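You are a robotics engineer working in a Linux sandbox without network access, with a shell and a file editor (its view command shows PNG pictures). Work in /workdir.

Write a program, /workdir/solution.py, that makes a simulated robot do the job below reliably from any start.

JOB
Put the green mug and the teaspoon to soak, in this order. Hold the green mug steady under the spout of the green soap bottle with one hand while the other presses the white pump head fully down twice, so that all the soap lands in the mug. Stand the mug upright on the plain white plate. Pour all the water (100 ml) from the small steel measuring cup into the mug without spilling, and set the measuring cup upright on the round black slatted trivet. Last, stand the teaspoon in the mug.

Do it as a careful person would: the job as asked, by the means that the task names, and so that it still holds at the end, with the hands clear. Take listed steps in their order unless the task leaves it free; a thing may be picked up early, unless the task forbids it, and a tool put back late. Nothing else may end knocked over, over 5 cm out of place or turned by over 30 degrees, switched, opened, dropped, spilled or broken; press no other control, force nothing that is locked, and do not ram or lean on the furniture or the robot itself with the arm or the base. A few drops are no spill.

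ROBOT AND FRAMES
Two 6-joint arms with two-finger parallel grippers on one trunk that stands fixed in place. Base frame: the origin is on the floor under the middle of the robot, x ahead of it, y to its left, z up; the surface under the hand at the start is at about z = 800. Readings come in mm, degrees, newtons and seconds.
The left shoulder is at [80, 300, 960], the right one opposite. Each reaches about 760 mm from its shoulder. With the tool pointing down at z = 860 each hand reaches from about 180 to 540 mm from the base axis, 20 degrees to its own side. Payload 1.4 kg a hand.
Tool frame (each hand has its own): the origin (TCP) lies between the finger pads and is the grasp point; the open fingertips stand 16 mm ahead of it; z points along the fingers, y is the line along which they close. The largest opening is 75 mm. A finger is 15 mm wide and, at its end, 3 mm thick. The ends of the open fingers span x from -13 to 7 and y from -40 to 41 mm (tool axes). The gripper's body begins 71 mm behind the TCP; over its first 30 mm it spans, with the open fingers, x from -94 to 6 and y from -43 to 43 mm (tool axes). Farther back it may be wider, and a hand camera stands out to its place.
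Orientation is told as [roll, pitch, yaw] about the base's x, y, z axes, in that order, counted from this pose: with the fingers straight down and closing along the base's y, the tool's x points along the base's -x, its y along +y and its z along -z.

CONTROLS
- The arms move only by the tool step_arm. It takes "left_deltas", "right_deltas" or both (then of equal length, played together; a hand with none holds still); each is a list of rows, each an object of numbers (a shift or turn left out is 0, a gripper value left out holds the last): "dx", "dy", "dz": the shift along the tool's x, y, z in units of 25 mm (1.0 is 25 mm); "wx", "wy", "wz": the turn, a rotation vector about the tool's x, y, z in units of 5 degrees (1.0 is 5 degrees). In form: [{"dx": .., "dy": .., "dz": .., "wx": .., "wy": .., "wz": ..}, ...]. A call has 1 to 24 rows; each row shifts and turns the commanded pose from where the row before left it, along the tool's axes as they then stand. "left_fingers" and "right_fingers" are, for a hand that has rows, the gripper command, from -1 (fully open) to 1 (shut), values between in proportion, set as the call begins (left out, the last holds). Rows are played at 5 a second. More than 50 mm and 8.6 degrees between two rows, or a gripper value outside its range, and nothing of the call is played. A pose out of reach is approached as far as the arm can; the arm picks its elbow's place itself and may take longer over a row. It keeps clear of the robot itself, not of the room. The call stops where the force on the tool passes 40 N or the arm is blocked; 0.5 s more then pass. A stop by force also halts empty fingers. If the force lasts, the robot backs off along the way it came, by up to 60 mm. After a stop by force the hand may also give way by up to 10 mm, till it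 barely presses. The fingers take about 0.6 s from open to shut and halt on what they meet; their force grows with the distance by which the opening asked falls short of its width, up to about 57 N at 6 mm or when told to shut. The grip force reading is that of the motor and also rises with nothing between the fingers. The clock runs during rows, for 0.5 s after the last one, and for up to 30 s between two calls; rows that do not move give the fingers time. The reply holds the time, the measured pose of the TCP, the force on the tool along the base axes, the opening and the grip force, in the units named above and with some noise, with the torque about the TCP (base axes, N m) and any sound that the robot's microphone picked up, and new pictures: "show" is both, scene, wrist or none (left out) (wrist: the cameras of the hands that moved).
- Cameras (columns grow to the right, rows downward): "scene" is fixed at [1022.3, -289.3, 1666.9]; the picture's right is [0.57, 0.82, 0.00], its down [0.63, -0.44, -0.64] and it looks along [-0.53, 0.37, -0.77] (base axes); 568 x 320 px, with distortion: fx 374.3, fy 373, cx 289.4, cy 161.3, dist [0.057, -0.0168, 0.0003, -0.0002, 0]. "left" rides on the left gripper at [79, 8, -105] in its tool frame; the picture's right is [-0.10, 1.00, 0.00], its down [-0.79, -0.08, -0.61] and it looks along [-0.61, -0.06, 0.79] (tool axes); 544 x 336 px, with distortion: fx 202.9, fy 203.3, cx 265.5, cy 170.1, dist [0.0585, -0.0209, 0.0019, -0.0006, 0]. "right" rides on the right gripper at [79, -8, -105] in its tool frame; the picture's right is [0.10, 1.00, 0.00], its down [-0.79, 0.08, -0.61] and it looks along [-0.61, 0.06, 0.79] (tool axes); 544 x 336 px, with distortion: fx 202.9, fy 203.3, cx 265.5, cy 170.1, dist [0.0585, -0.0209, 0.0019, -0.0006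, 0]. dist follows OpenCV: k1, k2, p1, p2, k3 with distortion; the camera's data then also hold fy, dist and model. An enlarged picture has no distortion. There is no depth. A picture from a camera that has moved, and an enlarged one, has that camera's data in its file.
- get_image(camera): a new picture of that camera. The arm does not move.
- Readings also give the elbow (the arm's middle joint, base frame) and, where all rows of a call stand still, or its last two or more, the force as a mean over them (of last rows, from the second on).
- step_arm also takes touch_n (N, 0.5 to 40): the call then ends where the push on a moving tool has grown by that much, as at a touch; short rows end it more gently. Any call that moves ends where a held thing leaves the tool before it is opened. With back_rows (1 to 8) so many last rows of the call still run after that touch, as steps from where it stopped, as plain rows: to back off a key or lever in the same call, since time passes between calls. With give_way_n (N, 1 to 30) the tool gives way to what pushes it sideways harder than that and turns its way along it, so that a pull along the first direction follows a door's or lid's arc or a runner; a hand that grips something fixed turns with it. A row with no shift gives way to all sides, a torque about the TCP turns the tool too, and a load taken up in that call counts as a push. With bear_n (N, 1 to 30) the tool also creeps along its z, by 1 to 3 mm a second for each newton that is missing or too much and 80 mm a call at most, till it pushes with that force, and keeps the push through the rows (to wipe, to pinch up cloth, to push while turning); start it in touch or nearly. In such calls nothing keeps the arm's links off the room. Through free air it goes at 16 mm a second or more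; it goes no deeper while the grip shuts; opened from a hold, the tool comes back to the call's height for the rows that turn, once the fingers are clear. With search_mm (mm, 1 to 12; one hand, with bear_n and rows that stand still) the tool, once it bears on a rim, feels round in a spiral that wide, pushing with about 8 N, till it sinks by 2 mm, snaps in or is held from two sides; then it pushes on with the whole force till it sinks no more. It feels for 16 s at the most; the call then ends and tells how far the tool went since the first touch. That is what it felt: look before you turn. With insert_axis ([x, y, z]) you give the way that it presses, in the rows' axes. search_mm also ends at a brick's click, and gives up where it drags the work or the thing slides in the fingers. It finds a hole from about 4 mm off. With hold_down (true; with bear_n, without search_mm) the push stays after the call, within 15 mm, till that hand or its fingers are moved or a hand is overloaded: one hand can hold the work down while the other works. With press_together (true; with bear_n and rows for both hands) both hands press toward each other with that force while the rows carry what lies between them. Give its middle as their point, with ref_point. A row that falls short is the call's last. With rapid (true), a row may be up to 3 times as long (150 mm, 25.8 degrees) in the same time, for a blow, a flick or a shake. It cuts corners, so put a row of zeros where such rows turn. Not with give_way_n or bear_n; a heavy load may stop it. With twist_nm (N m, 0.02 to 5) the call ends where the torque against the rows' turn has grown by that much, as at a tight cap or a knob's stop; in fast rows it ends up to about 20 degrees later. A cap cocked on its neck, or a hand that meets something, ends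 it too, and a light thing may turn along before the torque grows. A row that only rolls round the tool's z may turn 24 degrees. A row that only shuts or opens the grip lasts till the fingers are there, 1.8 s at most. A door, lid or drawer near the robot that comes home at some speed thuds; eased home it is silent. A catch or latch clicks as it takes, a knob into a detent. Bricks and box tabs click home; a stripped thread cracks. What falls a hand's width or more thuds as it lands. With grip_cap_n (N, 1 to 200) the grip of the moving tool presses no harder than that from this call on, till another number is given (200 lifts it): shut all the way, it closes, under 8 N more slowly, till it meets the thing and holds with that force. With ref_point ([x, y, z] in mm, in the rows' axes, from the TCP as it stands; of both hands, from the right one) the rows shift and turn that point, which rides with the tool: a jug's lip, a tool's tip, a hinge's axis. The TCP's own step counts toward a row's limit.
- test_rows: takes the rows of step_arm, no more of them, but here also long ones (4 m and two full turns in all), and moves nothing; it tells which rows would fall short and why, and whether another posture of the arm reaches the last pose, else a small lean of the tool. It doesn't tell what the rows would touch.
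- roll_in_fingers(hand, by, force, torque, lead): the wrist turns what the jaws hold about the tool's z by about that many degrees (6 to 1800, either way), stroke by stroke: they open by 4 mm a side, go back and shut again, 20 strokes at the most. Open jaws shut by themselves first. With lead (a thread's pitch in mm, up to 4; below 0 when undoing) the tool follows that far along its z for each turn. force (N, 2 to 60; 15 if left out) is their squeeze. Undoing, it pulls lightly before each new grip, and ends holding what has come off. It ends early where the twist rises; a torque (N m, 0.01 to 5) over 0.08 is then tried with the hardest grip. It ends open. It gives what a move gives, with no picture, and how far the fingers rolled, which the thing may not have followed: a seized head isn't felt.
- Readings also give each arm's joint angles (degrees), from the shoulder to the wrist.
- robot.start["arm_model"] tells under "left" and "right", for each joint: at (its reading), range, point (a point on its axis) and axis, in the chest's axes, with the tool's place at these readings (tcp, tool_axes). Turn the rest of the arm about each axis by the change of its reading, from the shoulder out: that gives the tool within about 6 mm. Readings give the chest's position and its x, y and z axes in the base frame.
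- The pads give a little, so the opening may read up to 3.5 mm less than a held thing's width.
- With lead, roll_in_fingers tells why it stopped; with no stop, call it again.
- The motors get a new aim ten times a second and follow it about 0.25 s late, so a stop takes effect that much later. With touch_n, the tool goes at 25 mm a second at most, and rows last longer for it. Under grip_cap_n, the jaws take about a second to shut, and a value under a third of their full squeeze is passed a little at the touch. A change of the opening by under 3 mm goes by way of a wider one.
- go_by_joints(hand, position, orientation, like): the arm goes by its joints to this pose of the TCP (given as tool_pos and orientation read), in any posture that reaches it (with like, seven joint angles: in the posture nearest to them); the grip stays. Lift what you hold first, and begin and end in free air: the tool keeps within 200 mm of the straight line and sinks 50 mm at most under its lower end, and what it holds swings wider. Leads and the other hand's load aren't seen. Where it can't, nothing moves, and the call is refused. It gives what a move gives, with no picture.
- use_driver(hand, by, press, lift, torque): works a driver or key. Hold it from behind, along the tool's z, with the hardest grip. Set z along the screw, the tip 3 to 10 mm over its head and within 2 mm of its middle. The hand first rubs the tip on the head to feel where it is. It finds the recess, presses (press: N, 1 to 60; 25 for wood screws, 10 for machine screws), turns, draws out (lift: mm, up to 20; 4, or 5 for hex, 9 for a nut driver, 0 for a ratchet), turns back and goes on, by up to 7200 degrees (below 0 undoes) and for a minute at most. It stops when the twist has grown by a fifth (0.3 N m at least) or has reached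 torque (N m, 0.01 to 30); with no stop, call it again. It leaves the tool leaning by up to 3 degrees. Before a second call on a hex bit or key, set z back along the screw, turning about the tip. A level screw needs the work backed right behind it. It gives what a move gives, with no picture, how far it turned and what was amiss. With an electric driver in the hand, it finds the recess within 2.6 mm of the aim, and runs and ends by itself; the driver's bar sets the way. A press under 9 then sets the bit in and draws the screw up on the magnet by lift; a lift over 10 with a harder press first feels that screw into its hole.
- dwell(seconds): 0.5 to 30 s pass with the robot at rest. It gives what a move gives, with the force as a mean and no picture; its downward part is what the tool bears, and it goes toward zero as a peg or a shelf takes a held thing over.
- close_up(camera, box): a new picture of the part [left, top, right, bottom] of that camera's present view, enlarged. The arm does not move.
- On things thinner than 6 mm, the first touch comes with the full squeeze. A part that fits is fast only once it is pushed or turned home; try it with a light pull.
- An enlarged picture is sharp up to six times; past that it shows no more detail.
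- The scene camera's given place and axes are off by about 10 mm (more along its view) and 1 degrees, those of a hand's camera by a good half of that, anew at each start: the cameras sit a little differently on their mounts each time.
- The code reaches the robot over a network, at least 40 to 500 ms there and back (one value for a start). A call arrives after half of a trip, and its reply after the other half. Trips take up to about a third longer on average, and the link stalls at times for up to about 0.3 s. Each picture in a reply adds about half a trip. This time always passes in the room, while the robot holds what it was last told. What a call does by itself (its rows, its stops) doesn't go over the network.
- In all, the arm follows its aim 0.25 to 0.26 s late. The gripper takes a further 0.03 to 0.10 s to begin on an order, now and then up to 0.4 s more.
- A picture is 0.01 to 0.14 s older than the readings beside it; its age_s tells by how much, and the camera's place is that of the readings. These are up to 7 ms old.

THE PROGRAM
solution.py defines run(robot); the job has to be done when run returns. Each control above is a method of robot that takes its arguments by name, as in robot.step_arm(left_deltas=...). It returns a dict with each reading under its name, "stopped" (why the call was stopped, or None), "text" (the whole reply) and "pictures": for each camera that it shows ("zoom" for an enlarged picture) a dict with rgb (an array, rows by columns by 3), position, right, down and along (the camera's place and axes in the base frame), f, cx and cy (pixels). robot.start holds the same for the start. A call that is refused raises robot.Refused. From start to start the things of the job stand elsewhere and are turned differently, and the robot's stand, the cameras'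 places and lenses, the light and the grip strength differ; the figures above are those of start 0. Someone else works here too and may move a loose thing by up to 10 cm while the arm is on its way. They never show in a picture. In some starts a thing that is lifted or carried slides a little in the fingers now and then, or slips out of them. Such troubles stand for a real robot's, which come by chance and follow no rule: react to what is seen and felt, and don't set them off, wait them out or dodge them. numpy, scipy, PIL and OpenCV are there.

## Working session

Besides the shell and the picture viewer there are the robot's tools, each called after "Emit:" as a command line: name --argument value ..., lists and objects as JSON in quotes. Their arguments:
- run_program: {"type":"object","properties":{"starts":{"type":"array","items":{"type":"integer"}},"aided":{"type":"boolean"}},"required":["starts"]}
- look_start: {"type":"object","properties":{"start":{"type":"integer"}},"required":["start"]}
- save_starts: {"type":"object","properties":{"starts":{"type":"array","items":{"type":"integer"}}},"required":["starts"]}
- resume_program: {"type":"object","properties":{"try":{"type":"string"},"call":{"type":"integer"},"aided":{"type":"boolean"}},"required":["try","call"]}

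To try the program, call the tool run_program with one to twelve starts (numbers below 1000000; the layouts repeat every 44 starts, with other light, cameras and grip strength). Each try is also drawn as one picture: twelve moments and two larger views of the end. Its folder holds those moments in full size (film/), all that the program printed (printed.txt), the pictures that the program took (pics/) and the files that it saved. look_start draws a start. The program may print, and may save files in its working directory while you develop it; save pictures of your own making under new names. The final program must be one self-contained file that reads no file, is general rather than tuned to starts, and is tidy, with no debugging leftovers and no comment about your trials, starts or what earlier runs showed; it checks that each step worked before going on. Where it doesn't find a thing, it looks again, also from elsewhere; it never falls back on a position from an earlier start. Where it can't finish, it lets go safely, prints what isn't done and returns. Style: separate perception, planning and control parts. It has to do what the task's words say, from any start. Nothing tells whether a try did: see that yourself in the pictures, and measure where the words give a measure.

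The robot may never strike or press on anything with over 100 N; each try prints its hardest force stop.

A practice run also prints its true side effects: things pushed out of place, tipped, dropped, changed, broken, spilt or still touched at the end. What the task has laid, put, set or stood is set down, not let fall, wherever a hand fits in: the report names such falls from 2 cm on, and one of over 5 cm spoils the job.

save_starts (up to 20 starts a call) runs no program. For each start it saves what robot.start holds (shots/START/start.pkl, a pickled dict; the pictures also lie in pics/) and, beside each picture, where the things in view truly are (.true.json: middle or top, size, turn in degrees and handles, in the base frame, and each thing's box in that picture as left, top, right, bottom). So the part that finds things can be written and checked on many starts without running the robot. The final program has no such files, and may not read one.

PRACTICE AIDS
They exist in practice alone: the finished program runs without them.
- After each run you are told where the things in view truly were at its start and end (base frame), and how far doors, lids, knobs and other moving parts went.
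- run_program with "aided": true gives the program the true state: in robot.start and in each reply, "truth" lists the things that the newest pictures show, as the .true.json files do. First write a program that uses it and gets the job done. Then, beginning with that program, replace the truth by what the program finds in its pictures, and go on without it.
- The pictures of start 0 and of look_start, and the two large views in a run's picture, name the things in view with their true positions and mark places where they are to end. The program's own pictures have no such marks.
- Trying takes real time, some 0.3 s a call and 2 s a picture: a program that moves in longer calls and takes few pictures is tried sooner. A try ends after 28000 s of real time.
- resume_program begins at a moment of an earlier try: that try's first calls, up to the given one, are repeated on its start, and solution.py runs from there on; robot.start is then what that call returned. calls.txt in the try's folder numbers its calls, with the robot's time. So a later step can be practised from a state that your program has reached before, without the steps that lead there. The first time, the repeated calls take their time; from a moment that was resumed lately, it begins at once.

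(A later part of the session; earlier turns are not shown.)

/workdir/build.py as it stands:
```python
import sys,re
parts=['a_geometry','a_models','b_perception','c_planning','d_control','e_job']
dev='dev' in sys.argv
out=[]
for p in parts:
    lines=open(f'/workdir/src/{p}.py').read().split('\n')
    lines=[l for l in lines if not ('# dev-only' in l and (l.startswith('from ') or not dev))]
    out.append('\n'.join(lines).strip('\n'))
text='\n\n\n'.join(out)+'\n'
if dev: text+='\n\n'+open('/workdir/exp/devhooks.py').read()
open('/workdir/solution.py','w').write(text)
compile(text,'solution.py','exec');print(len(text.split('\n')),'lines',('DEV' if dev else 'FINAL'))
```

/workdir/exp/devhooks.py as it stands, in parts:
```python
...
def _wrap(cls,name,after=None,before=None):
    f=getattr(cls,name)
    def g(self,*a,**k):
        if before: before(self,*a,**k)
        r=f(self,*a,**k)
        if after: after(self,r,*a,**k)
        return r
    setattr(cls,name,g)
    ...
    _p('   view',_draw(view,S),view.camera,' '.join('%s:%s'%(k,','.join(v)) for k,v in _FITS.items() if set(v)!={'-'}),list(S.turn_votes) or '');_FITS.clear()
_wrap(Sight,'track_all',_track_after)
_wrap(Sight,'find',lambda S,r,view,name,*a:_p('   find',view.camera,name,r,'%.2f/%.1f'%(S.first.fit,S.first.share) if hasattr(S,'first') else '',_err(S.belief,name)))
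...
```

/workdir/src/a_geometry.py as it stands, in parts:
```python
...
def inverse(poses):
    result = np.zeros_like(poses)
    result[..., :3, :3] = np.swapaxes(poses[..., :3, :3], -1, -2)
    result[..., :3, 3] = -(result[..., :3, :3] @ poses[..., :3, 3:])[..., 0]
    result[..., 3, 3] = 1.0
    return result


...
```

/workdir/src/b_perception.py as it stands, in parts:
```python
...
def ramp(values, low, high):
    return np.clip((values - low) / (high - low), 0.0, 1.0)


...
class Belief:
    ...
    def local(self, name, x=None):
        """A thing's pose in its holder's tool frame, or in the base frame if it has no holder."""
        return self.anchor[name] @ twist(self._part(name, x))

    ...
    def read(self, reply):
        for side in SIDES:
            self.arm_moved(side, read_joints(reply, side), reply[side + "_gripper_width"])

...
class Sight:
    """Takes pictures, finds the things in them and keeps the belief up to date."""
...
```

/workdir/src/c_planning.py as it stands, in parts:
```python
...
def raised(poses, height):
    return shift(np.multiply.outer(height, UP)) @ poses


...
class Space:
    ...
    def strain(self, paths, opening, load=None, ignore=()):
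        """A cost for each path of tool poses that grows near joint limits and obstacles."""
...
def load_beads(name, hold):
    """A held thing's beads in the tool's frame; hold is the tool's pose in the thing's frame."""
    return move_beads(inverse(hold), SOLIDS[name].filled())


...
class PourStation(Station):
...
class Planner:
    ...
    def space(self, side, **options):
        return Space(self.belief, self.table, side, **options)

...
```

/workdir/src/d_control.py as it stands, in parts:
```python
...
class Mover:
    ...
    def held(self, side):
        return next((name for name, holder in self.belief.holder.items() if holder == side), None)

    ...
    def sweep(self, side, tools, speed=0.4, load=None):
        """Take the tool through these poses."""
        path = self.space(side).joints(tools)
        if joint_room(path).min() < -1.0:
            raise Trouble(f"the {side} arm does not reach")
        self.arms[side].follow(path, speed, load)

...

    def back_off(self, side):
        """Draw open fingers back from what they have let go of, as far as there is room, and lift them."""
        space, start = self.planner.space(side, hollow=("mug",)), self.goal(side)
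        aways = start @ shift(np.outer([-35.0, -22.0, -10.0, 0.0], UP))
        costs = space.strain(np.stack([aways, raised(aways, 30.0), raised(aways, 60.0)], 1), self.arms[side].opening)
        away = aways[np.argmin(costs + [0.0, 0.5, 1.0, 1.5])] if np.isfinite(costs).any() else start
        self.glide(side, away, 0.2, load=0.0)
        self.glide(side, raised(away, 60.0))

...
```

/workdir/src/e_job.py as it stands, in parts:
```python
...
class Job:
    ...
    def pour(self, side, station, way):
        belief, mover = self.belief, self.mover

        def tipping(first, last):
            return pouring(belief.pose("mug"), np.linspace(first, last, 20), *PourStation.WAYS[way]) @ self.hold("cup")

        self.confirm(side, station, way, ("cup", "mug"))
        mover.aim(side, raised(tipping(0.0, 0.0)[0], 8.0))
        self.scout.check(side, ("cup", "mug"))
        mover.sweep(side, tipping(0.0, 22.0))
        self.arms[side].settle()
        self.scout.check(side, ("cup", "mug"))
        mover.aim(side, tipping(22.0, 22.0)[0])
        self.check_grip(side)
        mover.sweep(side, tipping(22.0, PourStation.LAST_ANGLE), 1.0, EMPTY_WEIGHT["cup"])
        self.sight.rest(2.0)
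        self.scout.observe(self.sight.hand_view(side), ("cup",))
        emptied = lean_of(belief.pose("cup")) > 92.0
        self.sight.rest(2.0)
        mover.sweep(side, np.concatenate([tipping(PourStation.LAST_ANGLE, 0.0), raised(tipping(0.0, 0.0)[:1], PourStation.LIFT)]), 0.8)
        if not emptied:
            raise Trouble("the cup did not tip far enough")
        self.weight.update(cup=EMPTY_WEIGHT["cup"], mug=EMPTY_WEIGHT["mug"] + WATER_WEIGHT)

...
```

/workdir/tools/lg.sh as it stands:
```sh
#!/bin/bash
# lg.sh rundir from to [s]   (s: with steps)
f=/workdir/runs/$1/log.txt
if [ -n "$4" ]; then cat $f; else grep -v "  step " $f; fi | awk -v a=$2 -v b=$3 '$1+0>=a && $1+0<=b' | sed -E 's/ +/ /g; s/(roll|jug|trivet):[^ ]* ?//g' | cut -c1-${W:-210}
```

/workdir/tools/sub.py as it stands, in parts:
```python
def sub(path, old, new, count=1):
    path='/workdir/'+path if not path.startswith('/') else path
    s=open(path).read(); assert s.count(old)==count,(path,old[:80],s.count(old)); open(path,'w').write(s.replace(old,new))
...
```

```bash
cd /workdir; W=170 tools/lg.sh 037_start100 425 445 s; echo; W=170 tools/lg.sh 037_start109 283 298 s; echo; W=170 tools/lg.sh 037_start113 300 316 s; echo; W=170 tools/lg.sh 037_start99 238 256 s
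```

```text
 428.6 view 77 right cup:0.67/0.4/4 
 436.0 step r 15 [ 332. -418.4 998.1] w 16.4 F [-0.6 0.5 -1. ] 
 439.9 MOVED mug [ 5. 26. 0.] -3.0
 439.9 step r 15 [ 330.3 -439.8 960.9] w 16.4 F [-0.9 1.7 -2.5] 
 439.9 route right 3 m26 gaps [24. 47.1] to [ 29. 54.3 54.4 24.6 -20.2 -15.2]
 443.8 step r 14 [ 366.2 -430.1 1041.9] w 16.4 F [ 0.2 -1.2 -2.6] 

 285.1 view 64 left cup:0.51/0.4/13 
 291.5 step l 15 [ 422.4 -155.8 975.7] w 17.5 F [-3.6 6.6 -4.4] 
 295.3 MOVED mug [-14. -13. 0.] -3.0
 295.3 step l 15 [ 438.6 -143.6 948. ] w 17.5 F [ 6.4 -5.2 2.6] 
 295.3 route left 3 m26 gaps [24.3 50.4] to [-20.9 53.4 58. 23.2 5. 0.1]

 301.1 step l 16 [ 375.7 -157.8 1001.1] w 16.8 F [-2.6 2. 0.9] 
 304.7 view 64 left cup:0.74/0.3/1 
 310.9 step l 14 [ 310.9 -194.4 999.8] w 16.8 F [ 2.4 -2.9 -0.1] 
 314.2 MOVED mug [20. 12. 0.] 5.0
 314.2 step l 14 [ 288.1 -207.7 956.4] w 16.8 F [-1.9 7.1 -3.2] 
 314.2 route left 3 m26 gaps [24.2 50.8] to [-17.8 53.8 56. 21. 0.8 2. ]

 239.4 step r 4 [ 405.6 -409.5 927. ] w 6.2 F [ 2.1 0.7 -2.6] 
 240.8 step r 4 [ 402.8 -409.9 926. ] w 6.2 F [ 3.1 -0.2 -1.8] 
 240.8 settled right miss 0.6 W 3.4
 242.0 view 43 right mug:0.63/0.9/0 
 242.0 view 44 scene bottle:0.71/1.0/0 plate:0.95/0.8/0 mug:0.71/0.7/0 
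 242.0 check right {'mug': True, 'plate': None} | mug err[-4 -3 1] y-1 tilt 14/14 | plate err[-3 -3 0] y0 tilt 0/0
 245.1 step r 6 [ 402.4 -409.9 903.2] w 6.2 F [ 0.4 0. -0.8] 
 245.1 settled right miss 0.7 W 3.4
 248.9 step r 16 [ 414.8 -429. 892.3] w 6.2 F [-6. 2.2 6.2] 
 250.0 step r 2 [ 415.2 -429.4 892.3] w 6.2 F [-5. 1.9 4.5] 
 252.1 MOVED mug [18. -7. -5.] 30.0
 252.1 step r 6 [ 416.3 -430.6 890.5] w 34.4 F [-1. 0.3 3.6] 
 254.4 step r 8 [ 413.7 -428.7 936.5] w 34.2 F [ 0.1 0. -1.8] 
 255.6 view 45 right mug:0.53/0.6/21 
 255.6 route right 1 m26 gaps [29.2 60. ] to [-39. -33.7 100.5 68.2 2.9 2.9]
```

```bash
cd /workdir; python3 - <<'E'
import glob,re
for d in sorted(glob.glob('runs/03[3-7]_start*')):
    try: L=open(d+'/log.txt').read().split('\n')
    except: continue
    idx=[i for i,l in enumerate(L) if 'BROUGHT cup PourStation' in l]
    if not idx: continue
    i=idx[-1]
    j=next((k for k in range(i+1,len(L)) if 'BROUGHT' in L[k]),len(L))
    pick=[l for l in L[:i] if 'PICK cup' in l][-1].split()
    chk=[l for l in L[i:j] if 'check' in l and 'cup err' in l]
    mv=[re.sub(' +',' ',l) for l in L[i:j] if 'MOVED mug' in l]
    way=L[i].split()[-2]
    print(d[5:],'g',pick[3],pick[4],'way',way,'|',re.sub(' +',' ',chk[-1].split('|',1)[1]) if chk else '',mv)
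E
```

```text
033_start27 g right 4 way 226 |  cup err[4 0 4] y-1 tilt 22/22 | mug err[ 1 -1 0] y0 tilt 0/0 []
033_start4 g right 4 way 599 |  cup err[1 1 0] y0 tilt 23/22 | mug err[-1 2 0] y0 tilt 0/0 []
033_start48 g right 4 way 599 |  cup err[-1 -1 1] y0 tilt 21/21 | mug err[-2 -2 -1] y0 tilt 0/0 []
033_start51 g left 5 way 501 |  cup err[-1 0 0] y0 tilt 22/22 | mug err[2 0 0] y0 tilt 0/0 []
033_start54 g left 4 way 468 |  cup err[0 1 0] y0 tilt 22/20 | mug err[ 1 -2 0] y0 tilt 0/0 []
033_start60 g right 5 way 153 |  cup err[7 6 8] y0 tilt 21/22 | mug err[0 0 0] y0 tilt 0/0 []
033_start63 g left 4 way 468 |  cup err[ 2 2 -1] y0 tilt 25/26 | mug err[2 1 0] y0 tilt 0/0 [' 484.4 MOVED mug [-15. -10. 0.] 1.0']
034_start22 g left 4 way 123 |  cup err[ 1 0 -1] y0 tilt 22/21 | mug err[ 2 1 -1] y0 tilt 0/0 []
034_start24 g left 4 way 468 |  cup err[3 0 1] y0 tilt 22/24 | mug err[ 1 -1 -1] y0 tilt 0/0 []
034_start29 g right 4 way 504 |  cup err[3 4 0] y0 tilt 21/21 | mug err[ 0 2 -1] y0 tilt 0/0 []
034_start30 g right 4 way 537 |  cup err[-2 2 0] y0 tilt 22/22 | mug err[-2 2 -1] y0 tilt 0/0 []
034_start33 g right 5 way 570 |  cup err[ 0 -1 2] y0 tilt 25/26 | mug err[ 1 -1 0] y0 tilt 0/0 []
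034_start35 g right 5 way 564 |  cup err[4 6 0] y1 tilt 21/22 | mug err[6 5 0] y0 tilt 0/0 []
034_start42 g right 6 way 564 |  cup err[ 0 -3 -2] y0 tilt 22/23 | mug err[-3 -4 0] y0 tilt 0/0 []
034_start49 g right 4 way 186 |  cup err[ 0 -3 3] y0 tilt 21/21 | mug err[ 2 -1 0] y0 tilt 0/0 []
034_start60 g right 4 way 537 |  cup err[-2 1 0] y0 tilt 23/22 | mug err[ 0 0 -1] y0 tilt 0/0 []
034_start79 g right 4 way 599 |  cup err[0 2 0] y0 tilt 22/21 | mug err[1 1 0] y0 tilt 0/0 []
035_start32 g left 4 way 501 |  cup err[ 0 -1 0] y0 tilt 24/23 | mug err[ 0 -3 -1] y0 tilt 0/0 []
035_start34 g left 6 way 94 |  cup err[-3 -1 -2] y0 tilt 21/23 | mug err[-2 -1 1] y0 tilt 0/0 []
035_start36 g left 6 way None |  []
035_start37 g right 5 way 186 |  cup err[ 9 -2 0] y0 tilt 22/24 | mug err[11 -2 0] y-1 tilt 0/0 []
035_start38 g left 4 way 120 |  cup err[1 1 0] y0 tilt 21/22 | mug err[2 3 0] y0 tilt 0/0 []
035_start39 g right 4 way 537 |  cup err[-5 -2 1] y0 tilt 26/25 | mug err[-6 -3 -1] y-1 tilt 0/0 []
035_start40 g right 4 way 186 |  cup err[ 5 -1 2] y0 tilt 22/22 | mug err[ 4 -5 0] y-11 tilt 0/0 []
035_start41 g right 3 way 118 |  cup err[ 4 -2 2] y0 tilt 21/23 | mug err[ 6 -2 0] y0 tilt 0/0 []
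035_start42 g right 6 way 599 |  cup err[-3 -4 -1] y0 tilt 21/21 | mug err[-3 -5 0] y0 tilt 0/0 []
035_start43 g left 4 way 468 |  cup err[2 3 0] y1 tilt 22/22 | mug err[ 1 2 -1] y0 tilt 0/0 []
035_start71 g right 5 way 226 |  cup err[5 3 1] y0 tilt 21/22 | mug err[4 3 0] y0 tilt 0/0 []
035_start79 g right 4 way 599 |  cup err[0 2 2] y0 tilt 21/19 | mug err[1 0 1] y0 tilt 0/0 []
036_start100 g right 4 way 570 |  cup err[2 0 1] y0 tilt 26/27 | mug err[ 2 0 -1] y0 tilt 0/0 []
036_start101 g right 4 way 537 |  cup err[-1 -2 1] y0 tilt 21/22 | mug err[-1 -1 0] y0 tilt 0/0 []
036_start102 g right 4 way 537 |  cup err[ 1 -1 1] y0 tilt 21/22 | mug err[ 1 -1 -1] y0 tilt 0/0 []
036_start105 g left 4 way 501 |  cup err[-1 -2 1] y0 tilt 22/20 | mug err[-1 -5 0] y0 tilt 0/0 []
036_start106 g right 4 way 219 |  cup err[-8 -8 -1] y2 tilt 21/21 | mug err[-2 -4 0] y0 tilt 0/0 []
036_start107 g left 4 way 504 |  cup err[1 1 1] y0 tilt 22/23 | mug err[1 1 0] y0 tilt 0/0 []
036_start36 g left 4 way 120 |  cup err[2 0 0] y0 tilt 22/23 | mug err[0 1 0] y0 tilt 0/0 []
036_start95 g left 5 way 501 |  cup err[-1 2 0] y0 tilt 22/22 | mug err[ 2 2 -1] y0 tilt 0/0 []
036_start96 g right 5 way 537 |  cup err[ 0 -1 0] y0 tilt 22/22 | mug err[ 1 0 -1] y0 tilt 0/0 []
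036_start97 g right 5 way 537 |  cup err[1 1 0] y0 tilt 21/23 | mug err[ 2 2 -1] y0 tilt 0/0 []
036_start98 g left 4 way 468 |  cup err[4 2 0] y0 tilt 23/22 | mug err[ 5 2 -1] y1 tilt 0/0 []
037_start100 g right 4 way 219 |  cup err[5 1 5] y-1 tilt 22/25 | mug err[ 1 -1 -1] y-1 tilt 0/0 [' 439.9 MOVED mug [ 5. 26. 0.] -3.0']
037_start108 g right 3 way 219 |  cup err[3 2 1] y0 tilt 22/22 | mug err[4 3 0] y0 tilt 0/0 []
037_start109 g left 5 way 468 |  cup err[ 3 -8 9] y0 tilt 21/23 | mug err[ 2 1 -1] y-1 tilt 0/0 [' 295.3 MOVED mug [-14. -13. 0.] -3.0']
037_start110 g left 4 way 123 |  cup err[ 3 0 -1] y0 tilt 22/22 | mug err[ 4 0 -1] y0 tilt 0/0 []
037_start111 g left 4 way 504 |  cup err[-1 -1 1] y0 tilt 22/23 | mug err[-2 -2 0] y0 tilt 0/0 []
037_start112 g left 4 way 468 |  cup err[3 1 2] y0 tilt 22/22 | mug err[1 0 0] y0 tilt 0/0 []
037_start113 g left 4 way 87 |  cup err[6 3 7] y1 tilt 20/22 | mug err[ 1 5 -1] y0 tilt 0/0 [' 314.2 MOVED mug [20. 12. 0.] 5.0']
037_start114 g left 4 way 501 |  cup err[4 3 2] y1 tilt 22/22 | mug err[5 2 0] y0 tilt 0/0 []
037_start115 g right 5 way 632 |  cup err[0 1 5] y0 tilt 21/21 | mug err[-5 0 0] y0 tilt 0/0 []
037_start34 g right 4 way 570 |  cup err[-3 -1 1] y0 tilt 24/23 | mug err[-2 -2 0] y0 tilt 0/0 []
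037_start71 g right 5 way 632 |  cup err[4 3 2] y0 tilt 21/20 | mug err[ 5 3 -1] y1 tilt 0/0 []
037_start99 g right 4 way 186 |  cup err[-5 -3 1] y0 tilt 22/22 | mug err[-6 0 0] y-13 tilt 0/0 []
```

```bash
cd /workdir; for s in 109 113 100 115; do echo == $s; awk '/PICK cup/{f=1} /PICK spoon/{f=0} f' runs/037_start$s/log.txt | grep -E "check|view|PICK|BROUGHT|MOVED" | sed -E 's/ +/ /g; s/(roll|jug|trivet|bottle|plate|spoon):[^ ]* ?//g' | cut -c1-150 | head -34; done
```

```text
== 109
 229.3 PICK cup left 5 [1.3 1.5 1.7] [-0. -0. 0.]
 230.3 view 48 left cup:0.70/1.0/1 
 230.3 view 49 scene cup:0.90/1.0/0 
 230.3 check left {'cup': True} | cup err[5 2 0] y0 tilt 0/0
 233.9 view 50 left cup:0.71/1.0/0 
 233.9 view 51 scene cup:0.89/1.0/0 
 233.9 check left {'cup': True} | cup err[5 2 0] y0 tilt 0/0
 239.7 view 52 left cup:0.60/0.7/1 
 239.7 view 53 scene cup:0.86/1.0/0 
 239.7 check left {'cup': True} | cup err[5 2 0] y0 tilt 0/0
 248.4 view 54 left cup:0.59/0.4/0 
 248.4 view 55 scene cup:0.85/0.8/0 
 248.4 check left {'cup': True} | cup err[5 1 1] y0 tilt 0/0
 257.0 view 56 left mug:0.65/0.9/0 cup:0.63/0.4/0 
 257.0 view 57 scene mug:0.50/1.0/0 
 257.0 check left {'mug': True} | mug err[2 0 0] y0 tilt 0/0
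 260.2 BROUGHT cup PourStation ('mug',) 468 0.5
 261.2 view 58 left mug:0.66/0.9/0 cup:?0.40/0.3/9,?0.54/0.3/2 
 261.2 view 59 scene mug:0.52/0.8/0 cup:0.82/0.8/6 
 261.2 check left {'cup': None, 'mug': True} | cup err[ 4 -6 4] y0 tilt 5/10 | mug err[2 0 0] y0 tilt 0/0
 267.3 view 60 left mug:0.63/0.9/0 cup:?0.32/0.4/4,0.56/0.4/1 
 267.3 view 61 scene mug:0.47/0.8/0 cup:0.73/0.9/16 
 267.3 check left {'cup': True, 'mug': True} | cup err[ 5 -12 13] y0 tilt 0/5 | mug err[ 2 1 -1] y0 tilt 0/0
 274.5 view 62 left mug:0.57/0.9/0 cup:?0.40/0.3/9,?0.44/0.3/1 
 274.5 view 63 scene mug:0.49/0.9/0 cup:0.79/0.8/6 
 274.5 check left {'cup': None, 'mug': True} | cup err[ 3 -8 9] y0 tilt 21/23 | mug err[ 2 1 -1] y-1 tilt 0/0
 285.1 view 64 left cup:0.51/0.4/13 
 295.3 MOVED mug [-14. -13. 0.] -3.0
 305.4 view 65 left cup:0.60/0.4/1 
 305.4 view 66 scene cup:?0.06/0.3/7,0.87/0.6/6 
 305.4 check left {'trivet': True} | trivet err[ 5 -1 0] y0 tilt 1/0
 308.2 BROUGHT cup Station ('trivet',) 35 0.3
 309.3 view 67 left cup:?0.36/0.5/1,?0.52/0.3/2 
 309.3 view 68 scene cup:0.86/0.8/0 
== 113
 246.2 PICK cup left 4 [0.2 0.4 1.5] [-0. -0. 0.]
 247.3 view 48 left mug:0.70/1.0/0 cup:0.72/1.0/0 
 247.3 view 49 scene cup:0.81/0.9/0 
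 247.3 check left {'cup': True} | cup err[-1 5 0] y0 tilt 0/0
 253.7 view 50 left mug:0.68/1.0/0 cup:0.65/1.0/0 
 253.7 view 51 scene cup:0.80/0.9/0 
 253.7 check left {'cup': True} | cup err[-2 5 0] y0 tilt 0/0
 258.1 view 52 left mug:?0.42/1.0/0 cup:0.76/0.7/0 
 258.1 view 53 scene cup:0.80/0.9/0 
 258.1 check left {'cup': True} | cup err[-2 5 0] y0 tilt 0/0
 267.1 view 54 left mug:0.68/1.0/0 cup:0.54/0.4/0 
 267.1 view 55 scene cup:0.84/0.7/0 
 267.1 check left {'cup': True} | cup err[-1 5 1] y0 tilt 0/0
 276.8 view 56 left mug:0.87/0.7/1 cup:0.64/0.4/7 
 276.8 view 57 scene mug:0.90/0.7/0 cup:0.75/0.7/4 
 276.8 check left {'mug': True} | mug err[ 1 4 -1] y0 tilt 0/0
 279.7 BROUGHT cup PourStation ('mug',) 87 0.0
 280.8 view 58 left mug:0.77/1.0/0 cup:0.74/0.4/2 
 280.8 view 59 scene mug:0.89/0.9/0 cup:0.73/0.7/4 
 280.8 check left {'cup': True, 'mug': True} | cup err[3 2 7] y1 tilt 1/2 | mug err[ 1 4 -1] y0 tilt 0/0
 287.5 view 60 left mug:0.69/0.9/1 cup:0.73/0.4/3 
 287.5 view 61 scene mug:0.89/0.9/0 cup:0.72/0.7/2 
 287.5 check left {'cup': True, 'mug': True} | cup err[5 2 7] y1 tilt 0/2 | mug err[ 1 5 -1] y0 tilt 0/0
 292.3 view 62 left mug:0.78/0.8/0 cup:0.70/0.4/1 
 292.3 view 63 scene mug:0.90/0.9/0 cup:0.83/0.7/3 
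 292.3 check left {'cup': True, 'mug': True} | cup err[6 3 7] y1 tilt 20/22 | mug err[ 1 5 -1] y0 tilt 0/0
 304.7 view 64 left cup:0.74/0.3/1 
 314.2 MOVED mug [20. 12. 0.] 5.0
 324.9 view 65 left cup:0.78/0.4/0 
 324.9 view 66 scene cup:0.85/0.7/5 
 324.9 check left {'trivet': True} | trivet err[-1 5 -1] y0 tilt 1/0
 328.1 BROUGHT cup Station ('trivet',) 11 0.3
 329.2 view 67 left cup:0.75/0.4/2 
 329.2 view 68 scene cup:0.84/0.7/3 
== 100
 287.1 PICK cup left 10 [3.7 3.7 3.9] [-0. 0. 0.]
 288.5 view 46 left cup:0.86/0.6/0 
 288.5 view 47 scene cup:0.76/0.8/0 
 288.5 check left {'cup': True} | cup err[2 2 0] y0 tilt 0/0
 294.2 view 48 left cup:0.83/0.7/0 
 294.2 view 49 scene cup:0.69/0.8/0 
 294.2 check left {'cup': True} | cup err[2 2 0] y0 tilt 0/0
 299.2 view 50 left cup:0.84/0.8/0 
 299.2 view 51 scene cup:0.75/0.6/0 
 299.2 check left {'cup': True} | cup err[1 1 0] y0 tilt 0/0
 309.8 view 52 left cup:0.86/0.7/0 
 309.8 view 53 scene cup:0.79/0.6/2 
 309.8 check left {'cup': True} | cup err[1 2 0] y0 tilt 0/1
 319.8 BROUGHT cup Station () 235 3.3
 321.1 view 54 left mug:?0.53/0.2/0 cup:0.70/0.6/13 
 321.1 view 55 scene cup:0.92/0.5/6 
 321.1 check left {'cup': True} | cup err[-1 2 -2] y0 tilt 9/11
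 327.0 view 56 left cup:0.65/0.5/17 
 327.0 view 57 scene cup:0.87/0.5/6 
 327.0 check left {'cup': True} | cup err[ 0 2 -1] y0 tilt 21/22
 341.6 MOVED measuring cup [ 0. 0. -3.] 0.0
 345.5 view 58 left mug:0.49/0.6/0 cup:0.91/0.6/0 
 362.3 view 59 right cup:0.74/1.0/0 
 362.3 view 60 scene cup:0.87/1.0/1 
 362.3 check right {'cup': True} | cup err[0 0 0] y0 tilt 0/0
 365.9 PICK cup right 4 [0.3 0.5 1.2] [-0. -0. 0.]
 367.4 view 61 right cup:0.64/1.0/1 
 367.4 view 62 scene cup:0.84/0.7/0 
 367.4 check right {'cup': True} | cup err[0 0 0] y0 tilt 0/0
 371.7 view 63 right cup:0.67/1.0/0 
 371.7 view 64 scene cup:0.87/0.7/0 
 371.7 check right {'cup': True} | cup err[0 0 0] y0 tilt 0/0
 376.4 view 65 right cup:0.59/0.7/2 
 376.4 view 66 scene cup:?0.86/0.4/0 
== 115
 251.6 PICK cup right 5 [5.8 5.9 7.6] [0. 0. 0.]
 252.8 view 48 right cup:0.69/1.0/0 
 252.8 view 49 scene cup:0.91/0.9/0 
 252.8 check right {'cup': True} | cup err[-6 -2 0] y0 tilt 0/0
 260.7 view 50 right cup:0.71/1.0/0 
 260.7 view 51 scene cup:0.85/0.9/0 
 260.7 check right {'cup': True} | cup err[-6 -2 0] y0 tilt 0/0
 265.4 view 52 right cup:0.69/0.8/2 
 265.4 view 53 scene cup:0.88/0.9/0 
 265.4 check right {'cup': True} | cup err[-6 -2 0] y0 tilt 0/0
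 275.6 view 54 right cup:0.47/0.4/0 
 275.6 view 55 scene cup:0.92/0.8/1 
 275.6 check right {'cup': True} | cup err[-7 0 1] y0 tilt 0/0
 284.9 view 56 right mug:0.78/0.7/0 cup:0.70/0.4/1 
 284.9 view 57 scene mug:0.68/1.0/1 
 284.9 check right {'mug': True} | mug err[-4 0 0] y0 tilt 0/0
 288.7 BROUGHT cup PourStation ('mug',) 632 0.8
 289.9 view 58 right mug:0.75/0.8/1 cup:0.54/0.4/1 
 289.9 view 59 scene mug:0.78/0.7/0 cup:0.82/0.8/1 
 289.9 check right {'cup': True, 'mug': True} | cup err[-4 0 1] y0 tilt 1/1 | mug err[-5 0 0] y0 tilt 0/0
 294.9 view 60 right mug:0.68/0.9/0 cup:0.49/0.4/0 
 294.9 view 61 scene mug:0.77/0.6/0 cup:0.83/0.8/0 
 294.9 check right {'cup': True, 'mug': True} | cup err[-4 1 2] y0 tilt 0/1 | mug err[-5 0 0] y0 tilt 0/0
 302.2 view 62 right mug:0.69/1.0/0 cup:0.57/0.4/2 
 302.2 view 63 scene mug:0.80/0.6/0 cup:0.85/0.8/7 
 302.2 check right {'cup': True, 'mug': True} | cup err[0 1 5] y0 tilt 21/21 | mug err[-5 0 0] y0 tilt 0/0
 315.4 view 64 right cup:0.57/0.3/5 
 337.3 BROUGHT cup Station () 82 5.0
 338.5 view 65 right mug:0.48/0.5/1 cup:0.60/0.4/0 
 338.5 view 66 scene cup:0.83/0.8/7 
 338.5 check right {'cup': True} | cup err[0 0 4] y0 tilt 2/3
 343.6 view 67 right mug:0.62/0.5/1 cup:0.59/0.4/4 
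 343.6 view 68 scene cup:0.84/0.8/4 
 343.6 check right {'cup': True} | cup err[ 1 -1 6] y0 tilt 1/3
```

```bash
cd /workdir; cat tools/grid.py | head -20; python3 tools/grid.py view/g1.png 3 0.7 runs/037_start113/v054.jpg runs/037_start113/v056.jpg runs/037_start113/v060.jpg runs/037_start109/v054.jpg runs/037_start109/v058.jpg runs/037_start109/v060.jpg
```

```text
import sys,cv2,numpy as np
# grid.py out cols scale files...
out,cols,sc=sys.argv[1],int(sys.argv[2]),float(sys.argv[3])
ims=[]
for f in sys.argv[4:]:
    im=cv2.imread(f)
    im=cv2.resize(im,None,fx=sc,fy=sc,interpolation=cv2.INTER_AREA if sc<1 else cv2.INTER_CUBIC)
    cv2.putText(im,f.split('/')[-1][:-4],(3,14),0,0.5,(0,0,255),1)
    ims.append(im)
H=max(i.shape[0] for i in ims);W=max(i.shape[1] for i in ims)
ims=[cv2.copyMakeBorder(i,0,H-i.shape[0],0,W-i.shape[1],0) for i in ims]
while len(ims)%cols: ims.append(ims[0]*0)
cv2.imwrite(out,np.vstack([np.hstack(ims[i:i+cols]) for i in range(0,len(ims),cols)]))
```

View /workdir/view/g1.png

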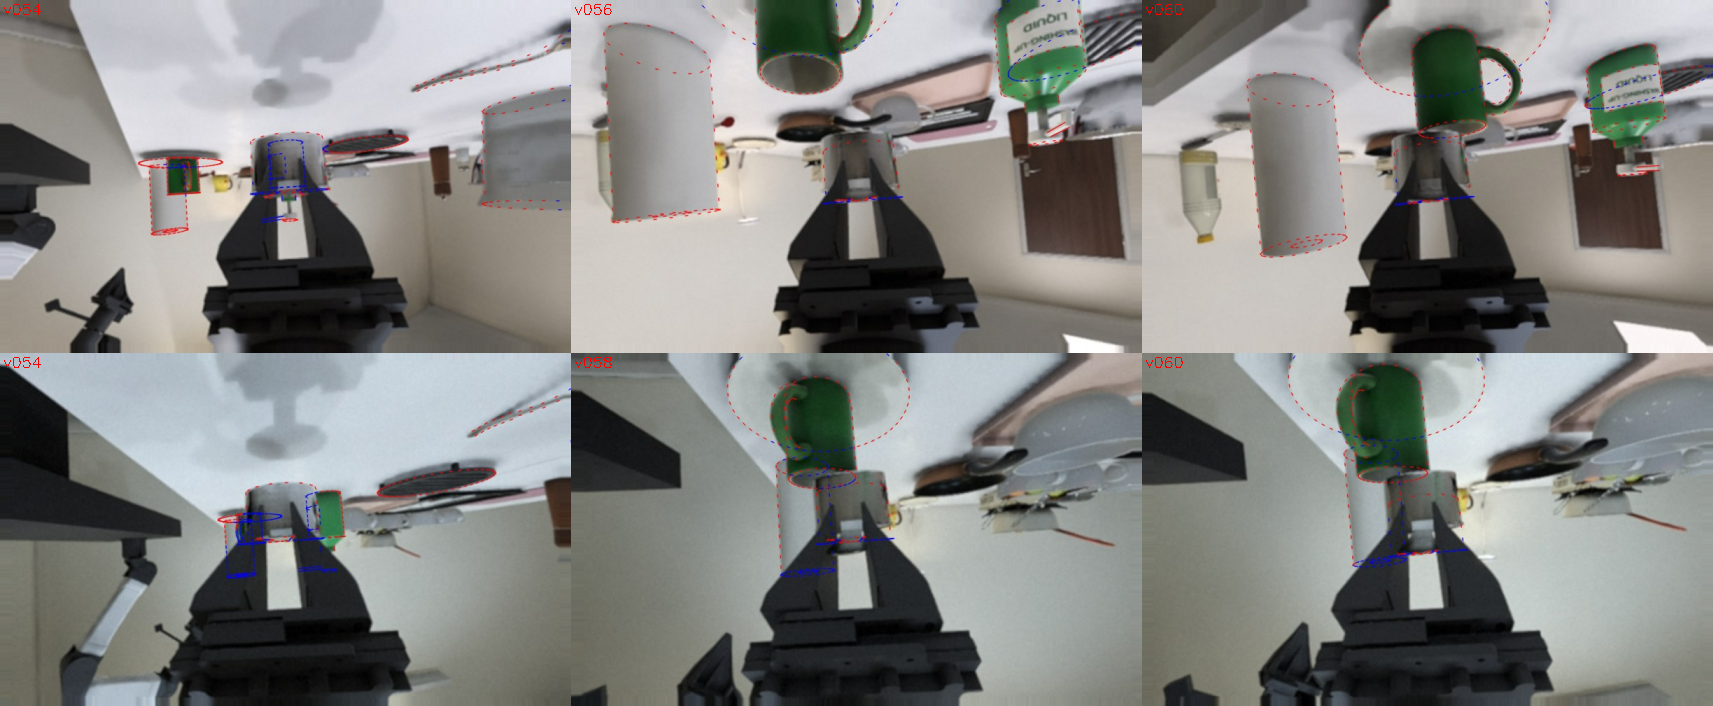

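```bash
cd /workdir; python3 - <<'E'
import cv2,numpy as np
ims=[]
for f in ['runs/037_start113/v054.jpg','runs/037_start113/v056.jpg','runs/037_start113/v060.jpg','runs/037_start109/v054.jpg','runs/037_start109/v058.jpg','runs/037_start109/v060.jpg']:
    im=cv2.imread(f)[140:330,310:510]
    ims.append(cv2.resize(im,None,fx=2.4,fy=2.4,interpolation=cv2.INTER_CUBIC))
cv2.imwrite('view/g1.png',np.vstack([np.hstack(ims[:3]),np.hstack(ims[3:])]))
E
```

```text
(no output)
```

View /workdir/view/g1.png

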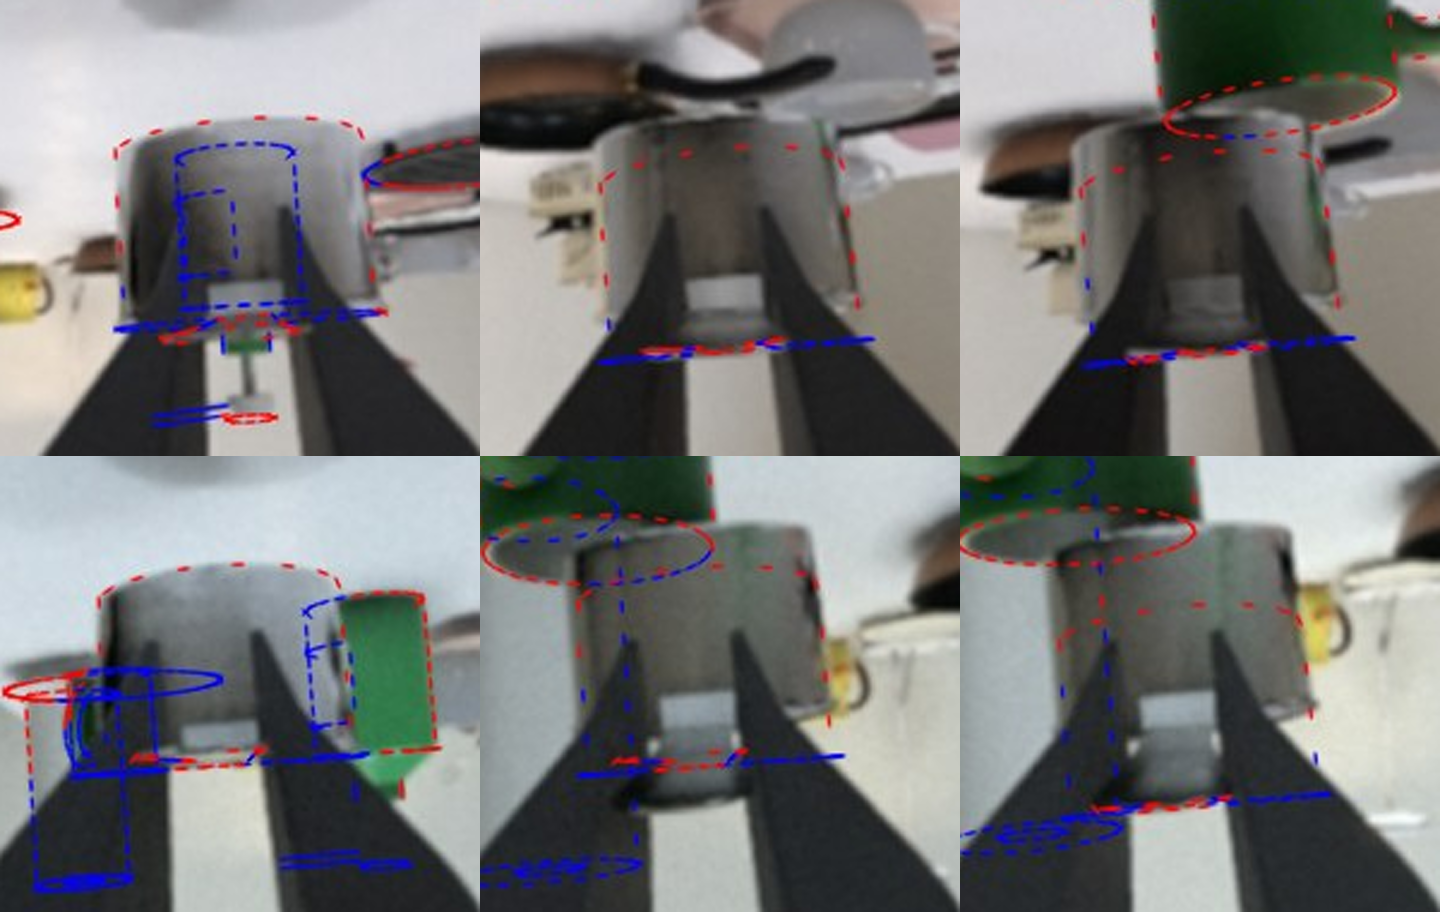

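```bash
cd /workdir; cat exp/replay.py; ls exp; ls runs/037_start109/pics | head -8; ls runs/037_start109/pics | wc -l; head -5 runs/037_start109/calls.txt | cut -c1-300; cat runs/037_start109/pics/$(ls runs/037_start109/pics | grep json | sed -n 40p)
```

```text
from ptest import *
from c_planning import *
import pickle,glob
def load(run,n):
    b,t=pickle.load(open(f'/workdir/runs/{run}/belief{n}.pkl','rb'))
    B=Belief.__new__(Belief);B.__dict__.update(b);T=Table();T.__dict__.update(t);return B,T,Planner(B,T)
__pycache__
base21.py
calib.py
cam.py
collect.py
crops.py
data.py
dbg1.py
dbg2.py
devhooks.py
fingers.py
fitcam.py
fitfing.py
fitmodel.py
fitmodel2.py
kin.py
lay.py
mv.py
ov.py
plan2.py
plantest.py
pour.py
ptest.py
ptest2.py
replay.py
show.py
spoontest.py
state.pkl
stats.py
t49.py
t50.py
t51.py
t52.py
t53.py
t54.py
t55.py
t56.py
worst.py
000_left.json
000_left.png
000_right.json
000_right.png
000_scene.json
000_scene.png
001_zoom.json
001_zoom.png
284
1 0.2 s close_up
2 0.2 s close_up
3 0.3 s close_up
4 0.4 s close_up
5 0.5 s close_up
{"position": [528.0, -677.4, 1634.7], "right": [0.9966, 0.0824, 0.0], "down": [0.063, -0.7614, -0.6453], "along": [-0.0532, 0.6431, -0.764], "f": 1019.9, "cx": 329.2, "cy": 201.7, "age_s": 0.11}
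```

```bash
cd /workdir; cat tools/sub.py; PYTHONPATH=tools:$PYTHONPATH python3 - <<'E'
from sub import *
sub(E,'''        mover.sweep(side, np.concatenate([tipping(PourStation.LAST_ANGLE, 0.0), raised(tipping(0.0, 0.0)[:1], PourStation.LIFT)]), 0.8)
''','''        mover.sweep_high(side, tipping(PourStation.LAST_ANGLE, 0.0), PourStation.LIFT, ("mug",))
''')
sub(D,'''    def back_off(self, side):''','''    def sweep_high(self, side, tools, height, ignore):
        """Take the held thing through these poses, raised by as much of a height as there is room for, and by all of it at the end."""
        name, shares = self.held(side), np.array([0.0, 0.5, 1.0])
        lifts = height * np.outer(shares, ramp(np.arange(len(tools) + 1), 0.0, 0.25 * len(tools)))
        lifts[:, -1] = height
        paths = raised(np.concatenate([tools, tools[-1:]]), lifts)
        costs = self.space(side).strain(paths, self.arms[side].opening, load_beads(name, inverse(self.belief.local(name))), ignore)
        self.sweep(side, paths[np.argmin(costs - 2.0 * shares)], 0.8)

    def back_off(self, side):''')
sub(H,'''_wrap(Sight,'track_all',_track_after)''','''def _track_before(S,view,names=Sight.ORDER,steady=()):
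    _pk.dump(dict(belief=S.belief.__dict__,table=None,camera=view.camera,png=cv2.imencode('.png',view.rgb)[1],f=view.f,centre=view.centre,blank=np.packbits(view.blank),names=names,steady=steady,votes=S.turn_votes,truth=_TR,n=_N[0]+1,t=_CLK[0]),open('track%03d.pkl'%(_N[0]+1),'wb'))
_wrap(Sight,'track_all',_track_after,_track_before)''')
E
python3 build.py dev
```

```text
def sub(path, old, new, count=1):
    path='/workdir/'+path if not path.startswith('/') else path
    s=open(path).read(); assert s.count(old)==count,(path,old[:80],s.count(old)); open(path,'w').write(s.replace(old,new))
A,M,B,C,D,E='src/a_geometry.py','src/a_models.py','src/b_perception.py','src/c_planning.py','src/d_control.py','src/e_job.py'
H='exp/devhooks.py'
2446 lines DEV
```

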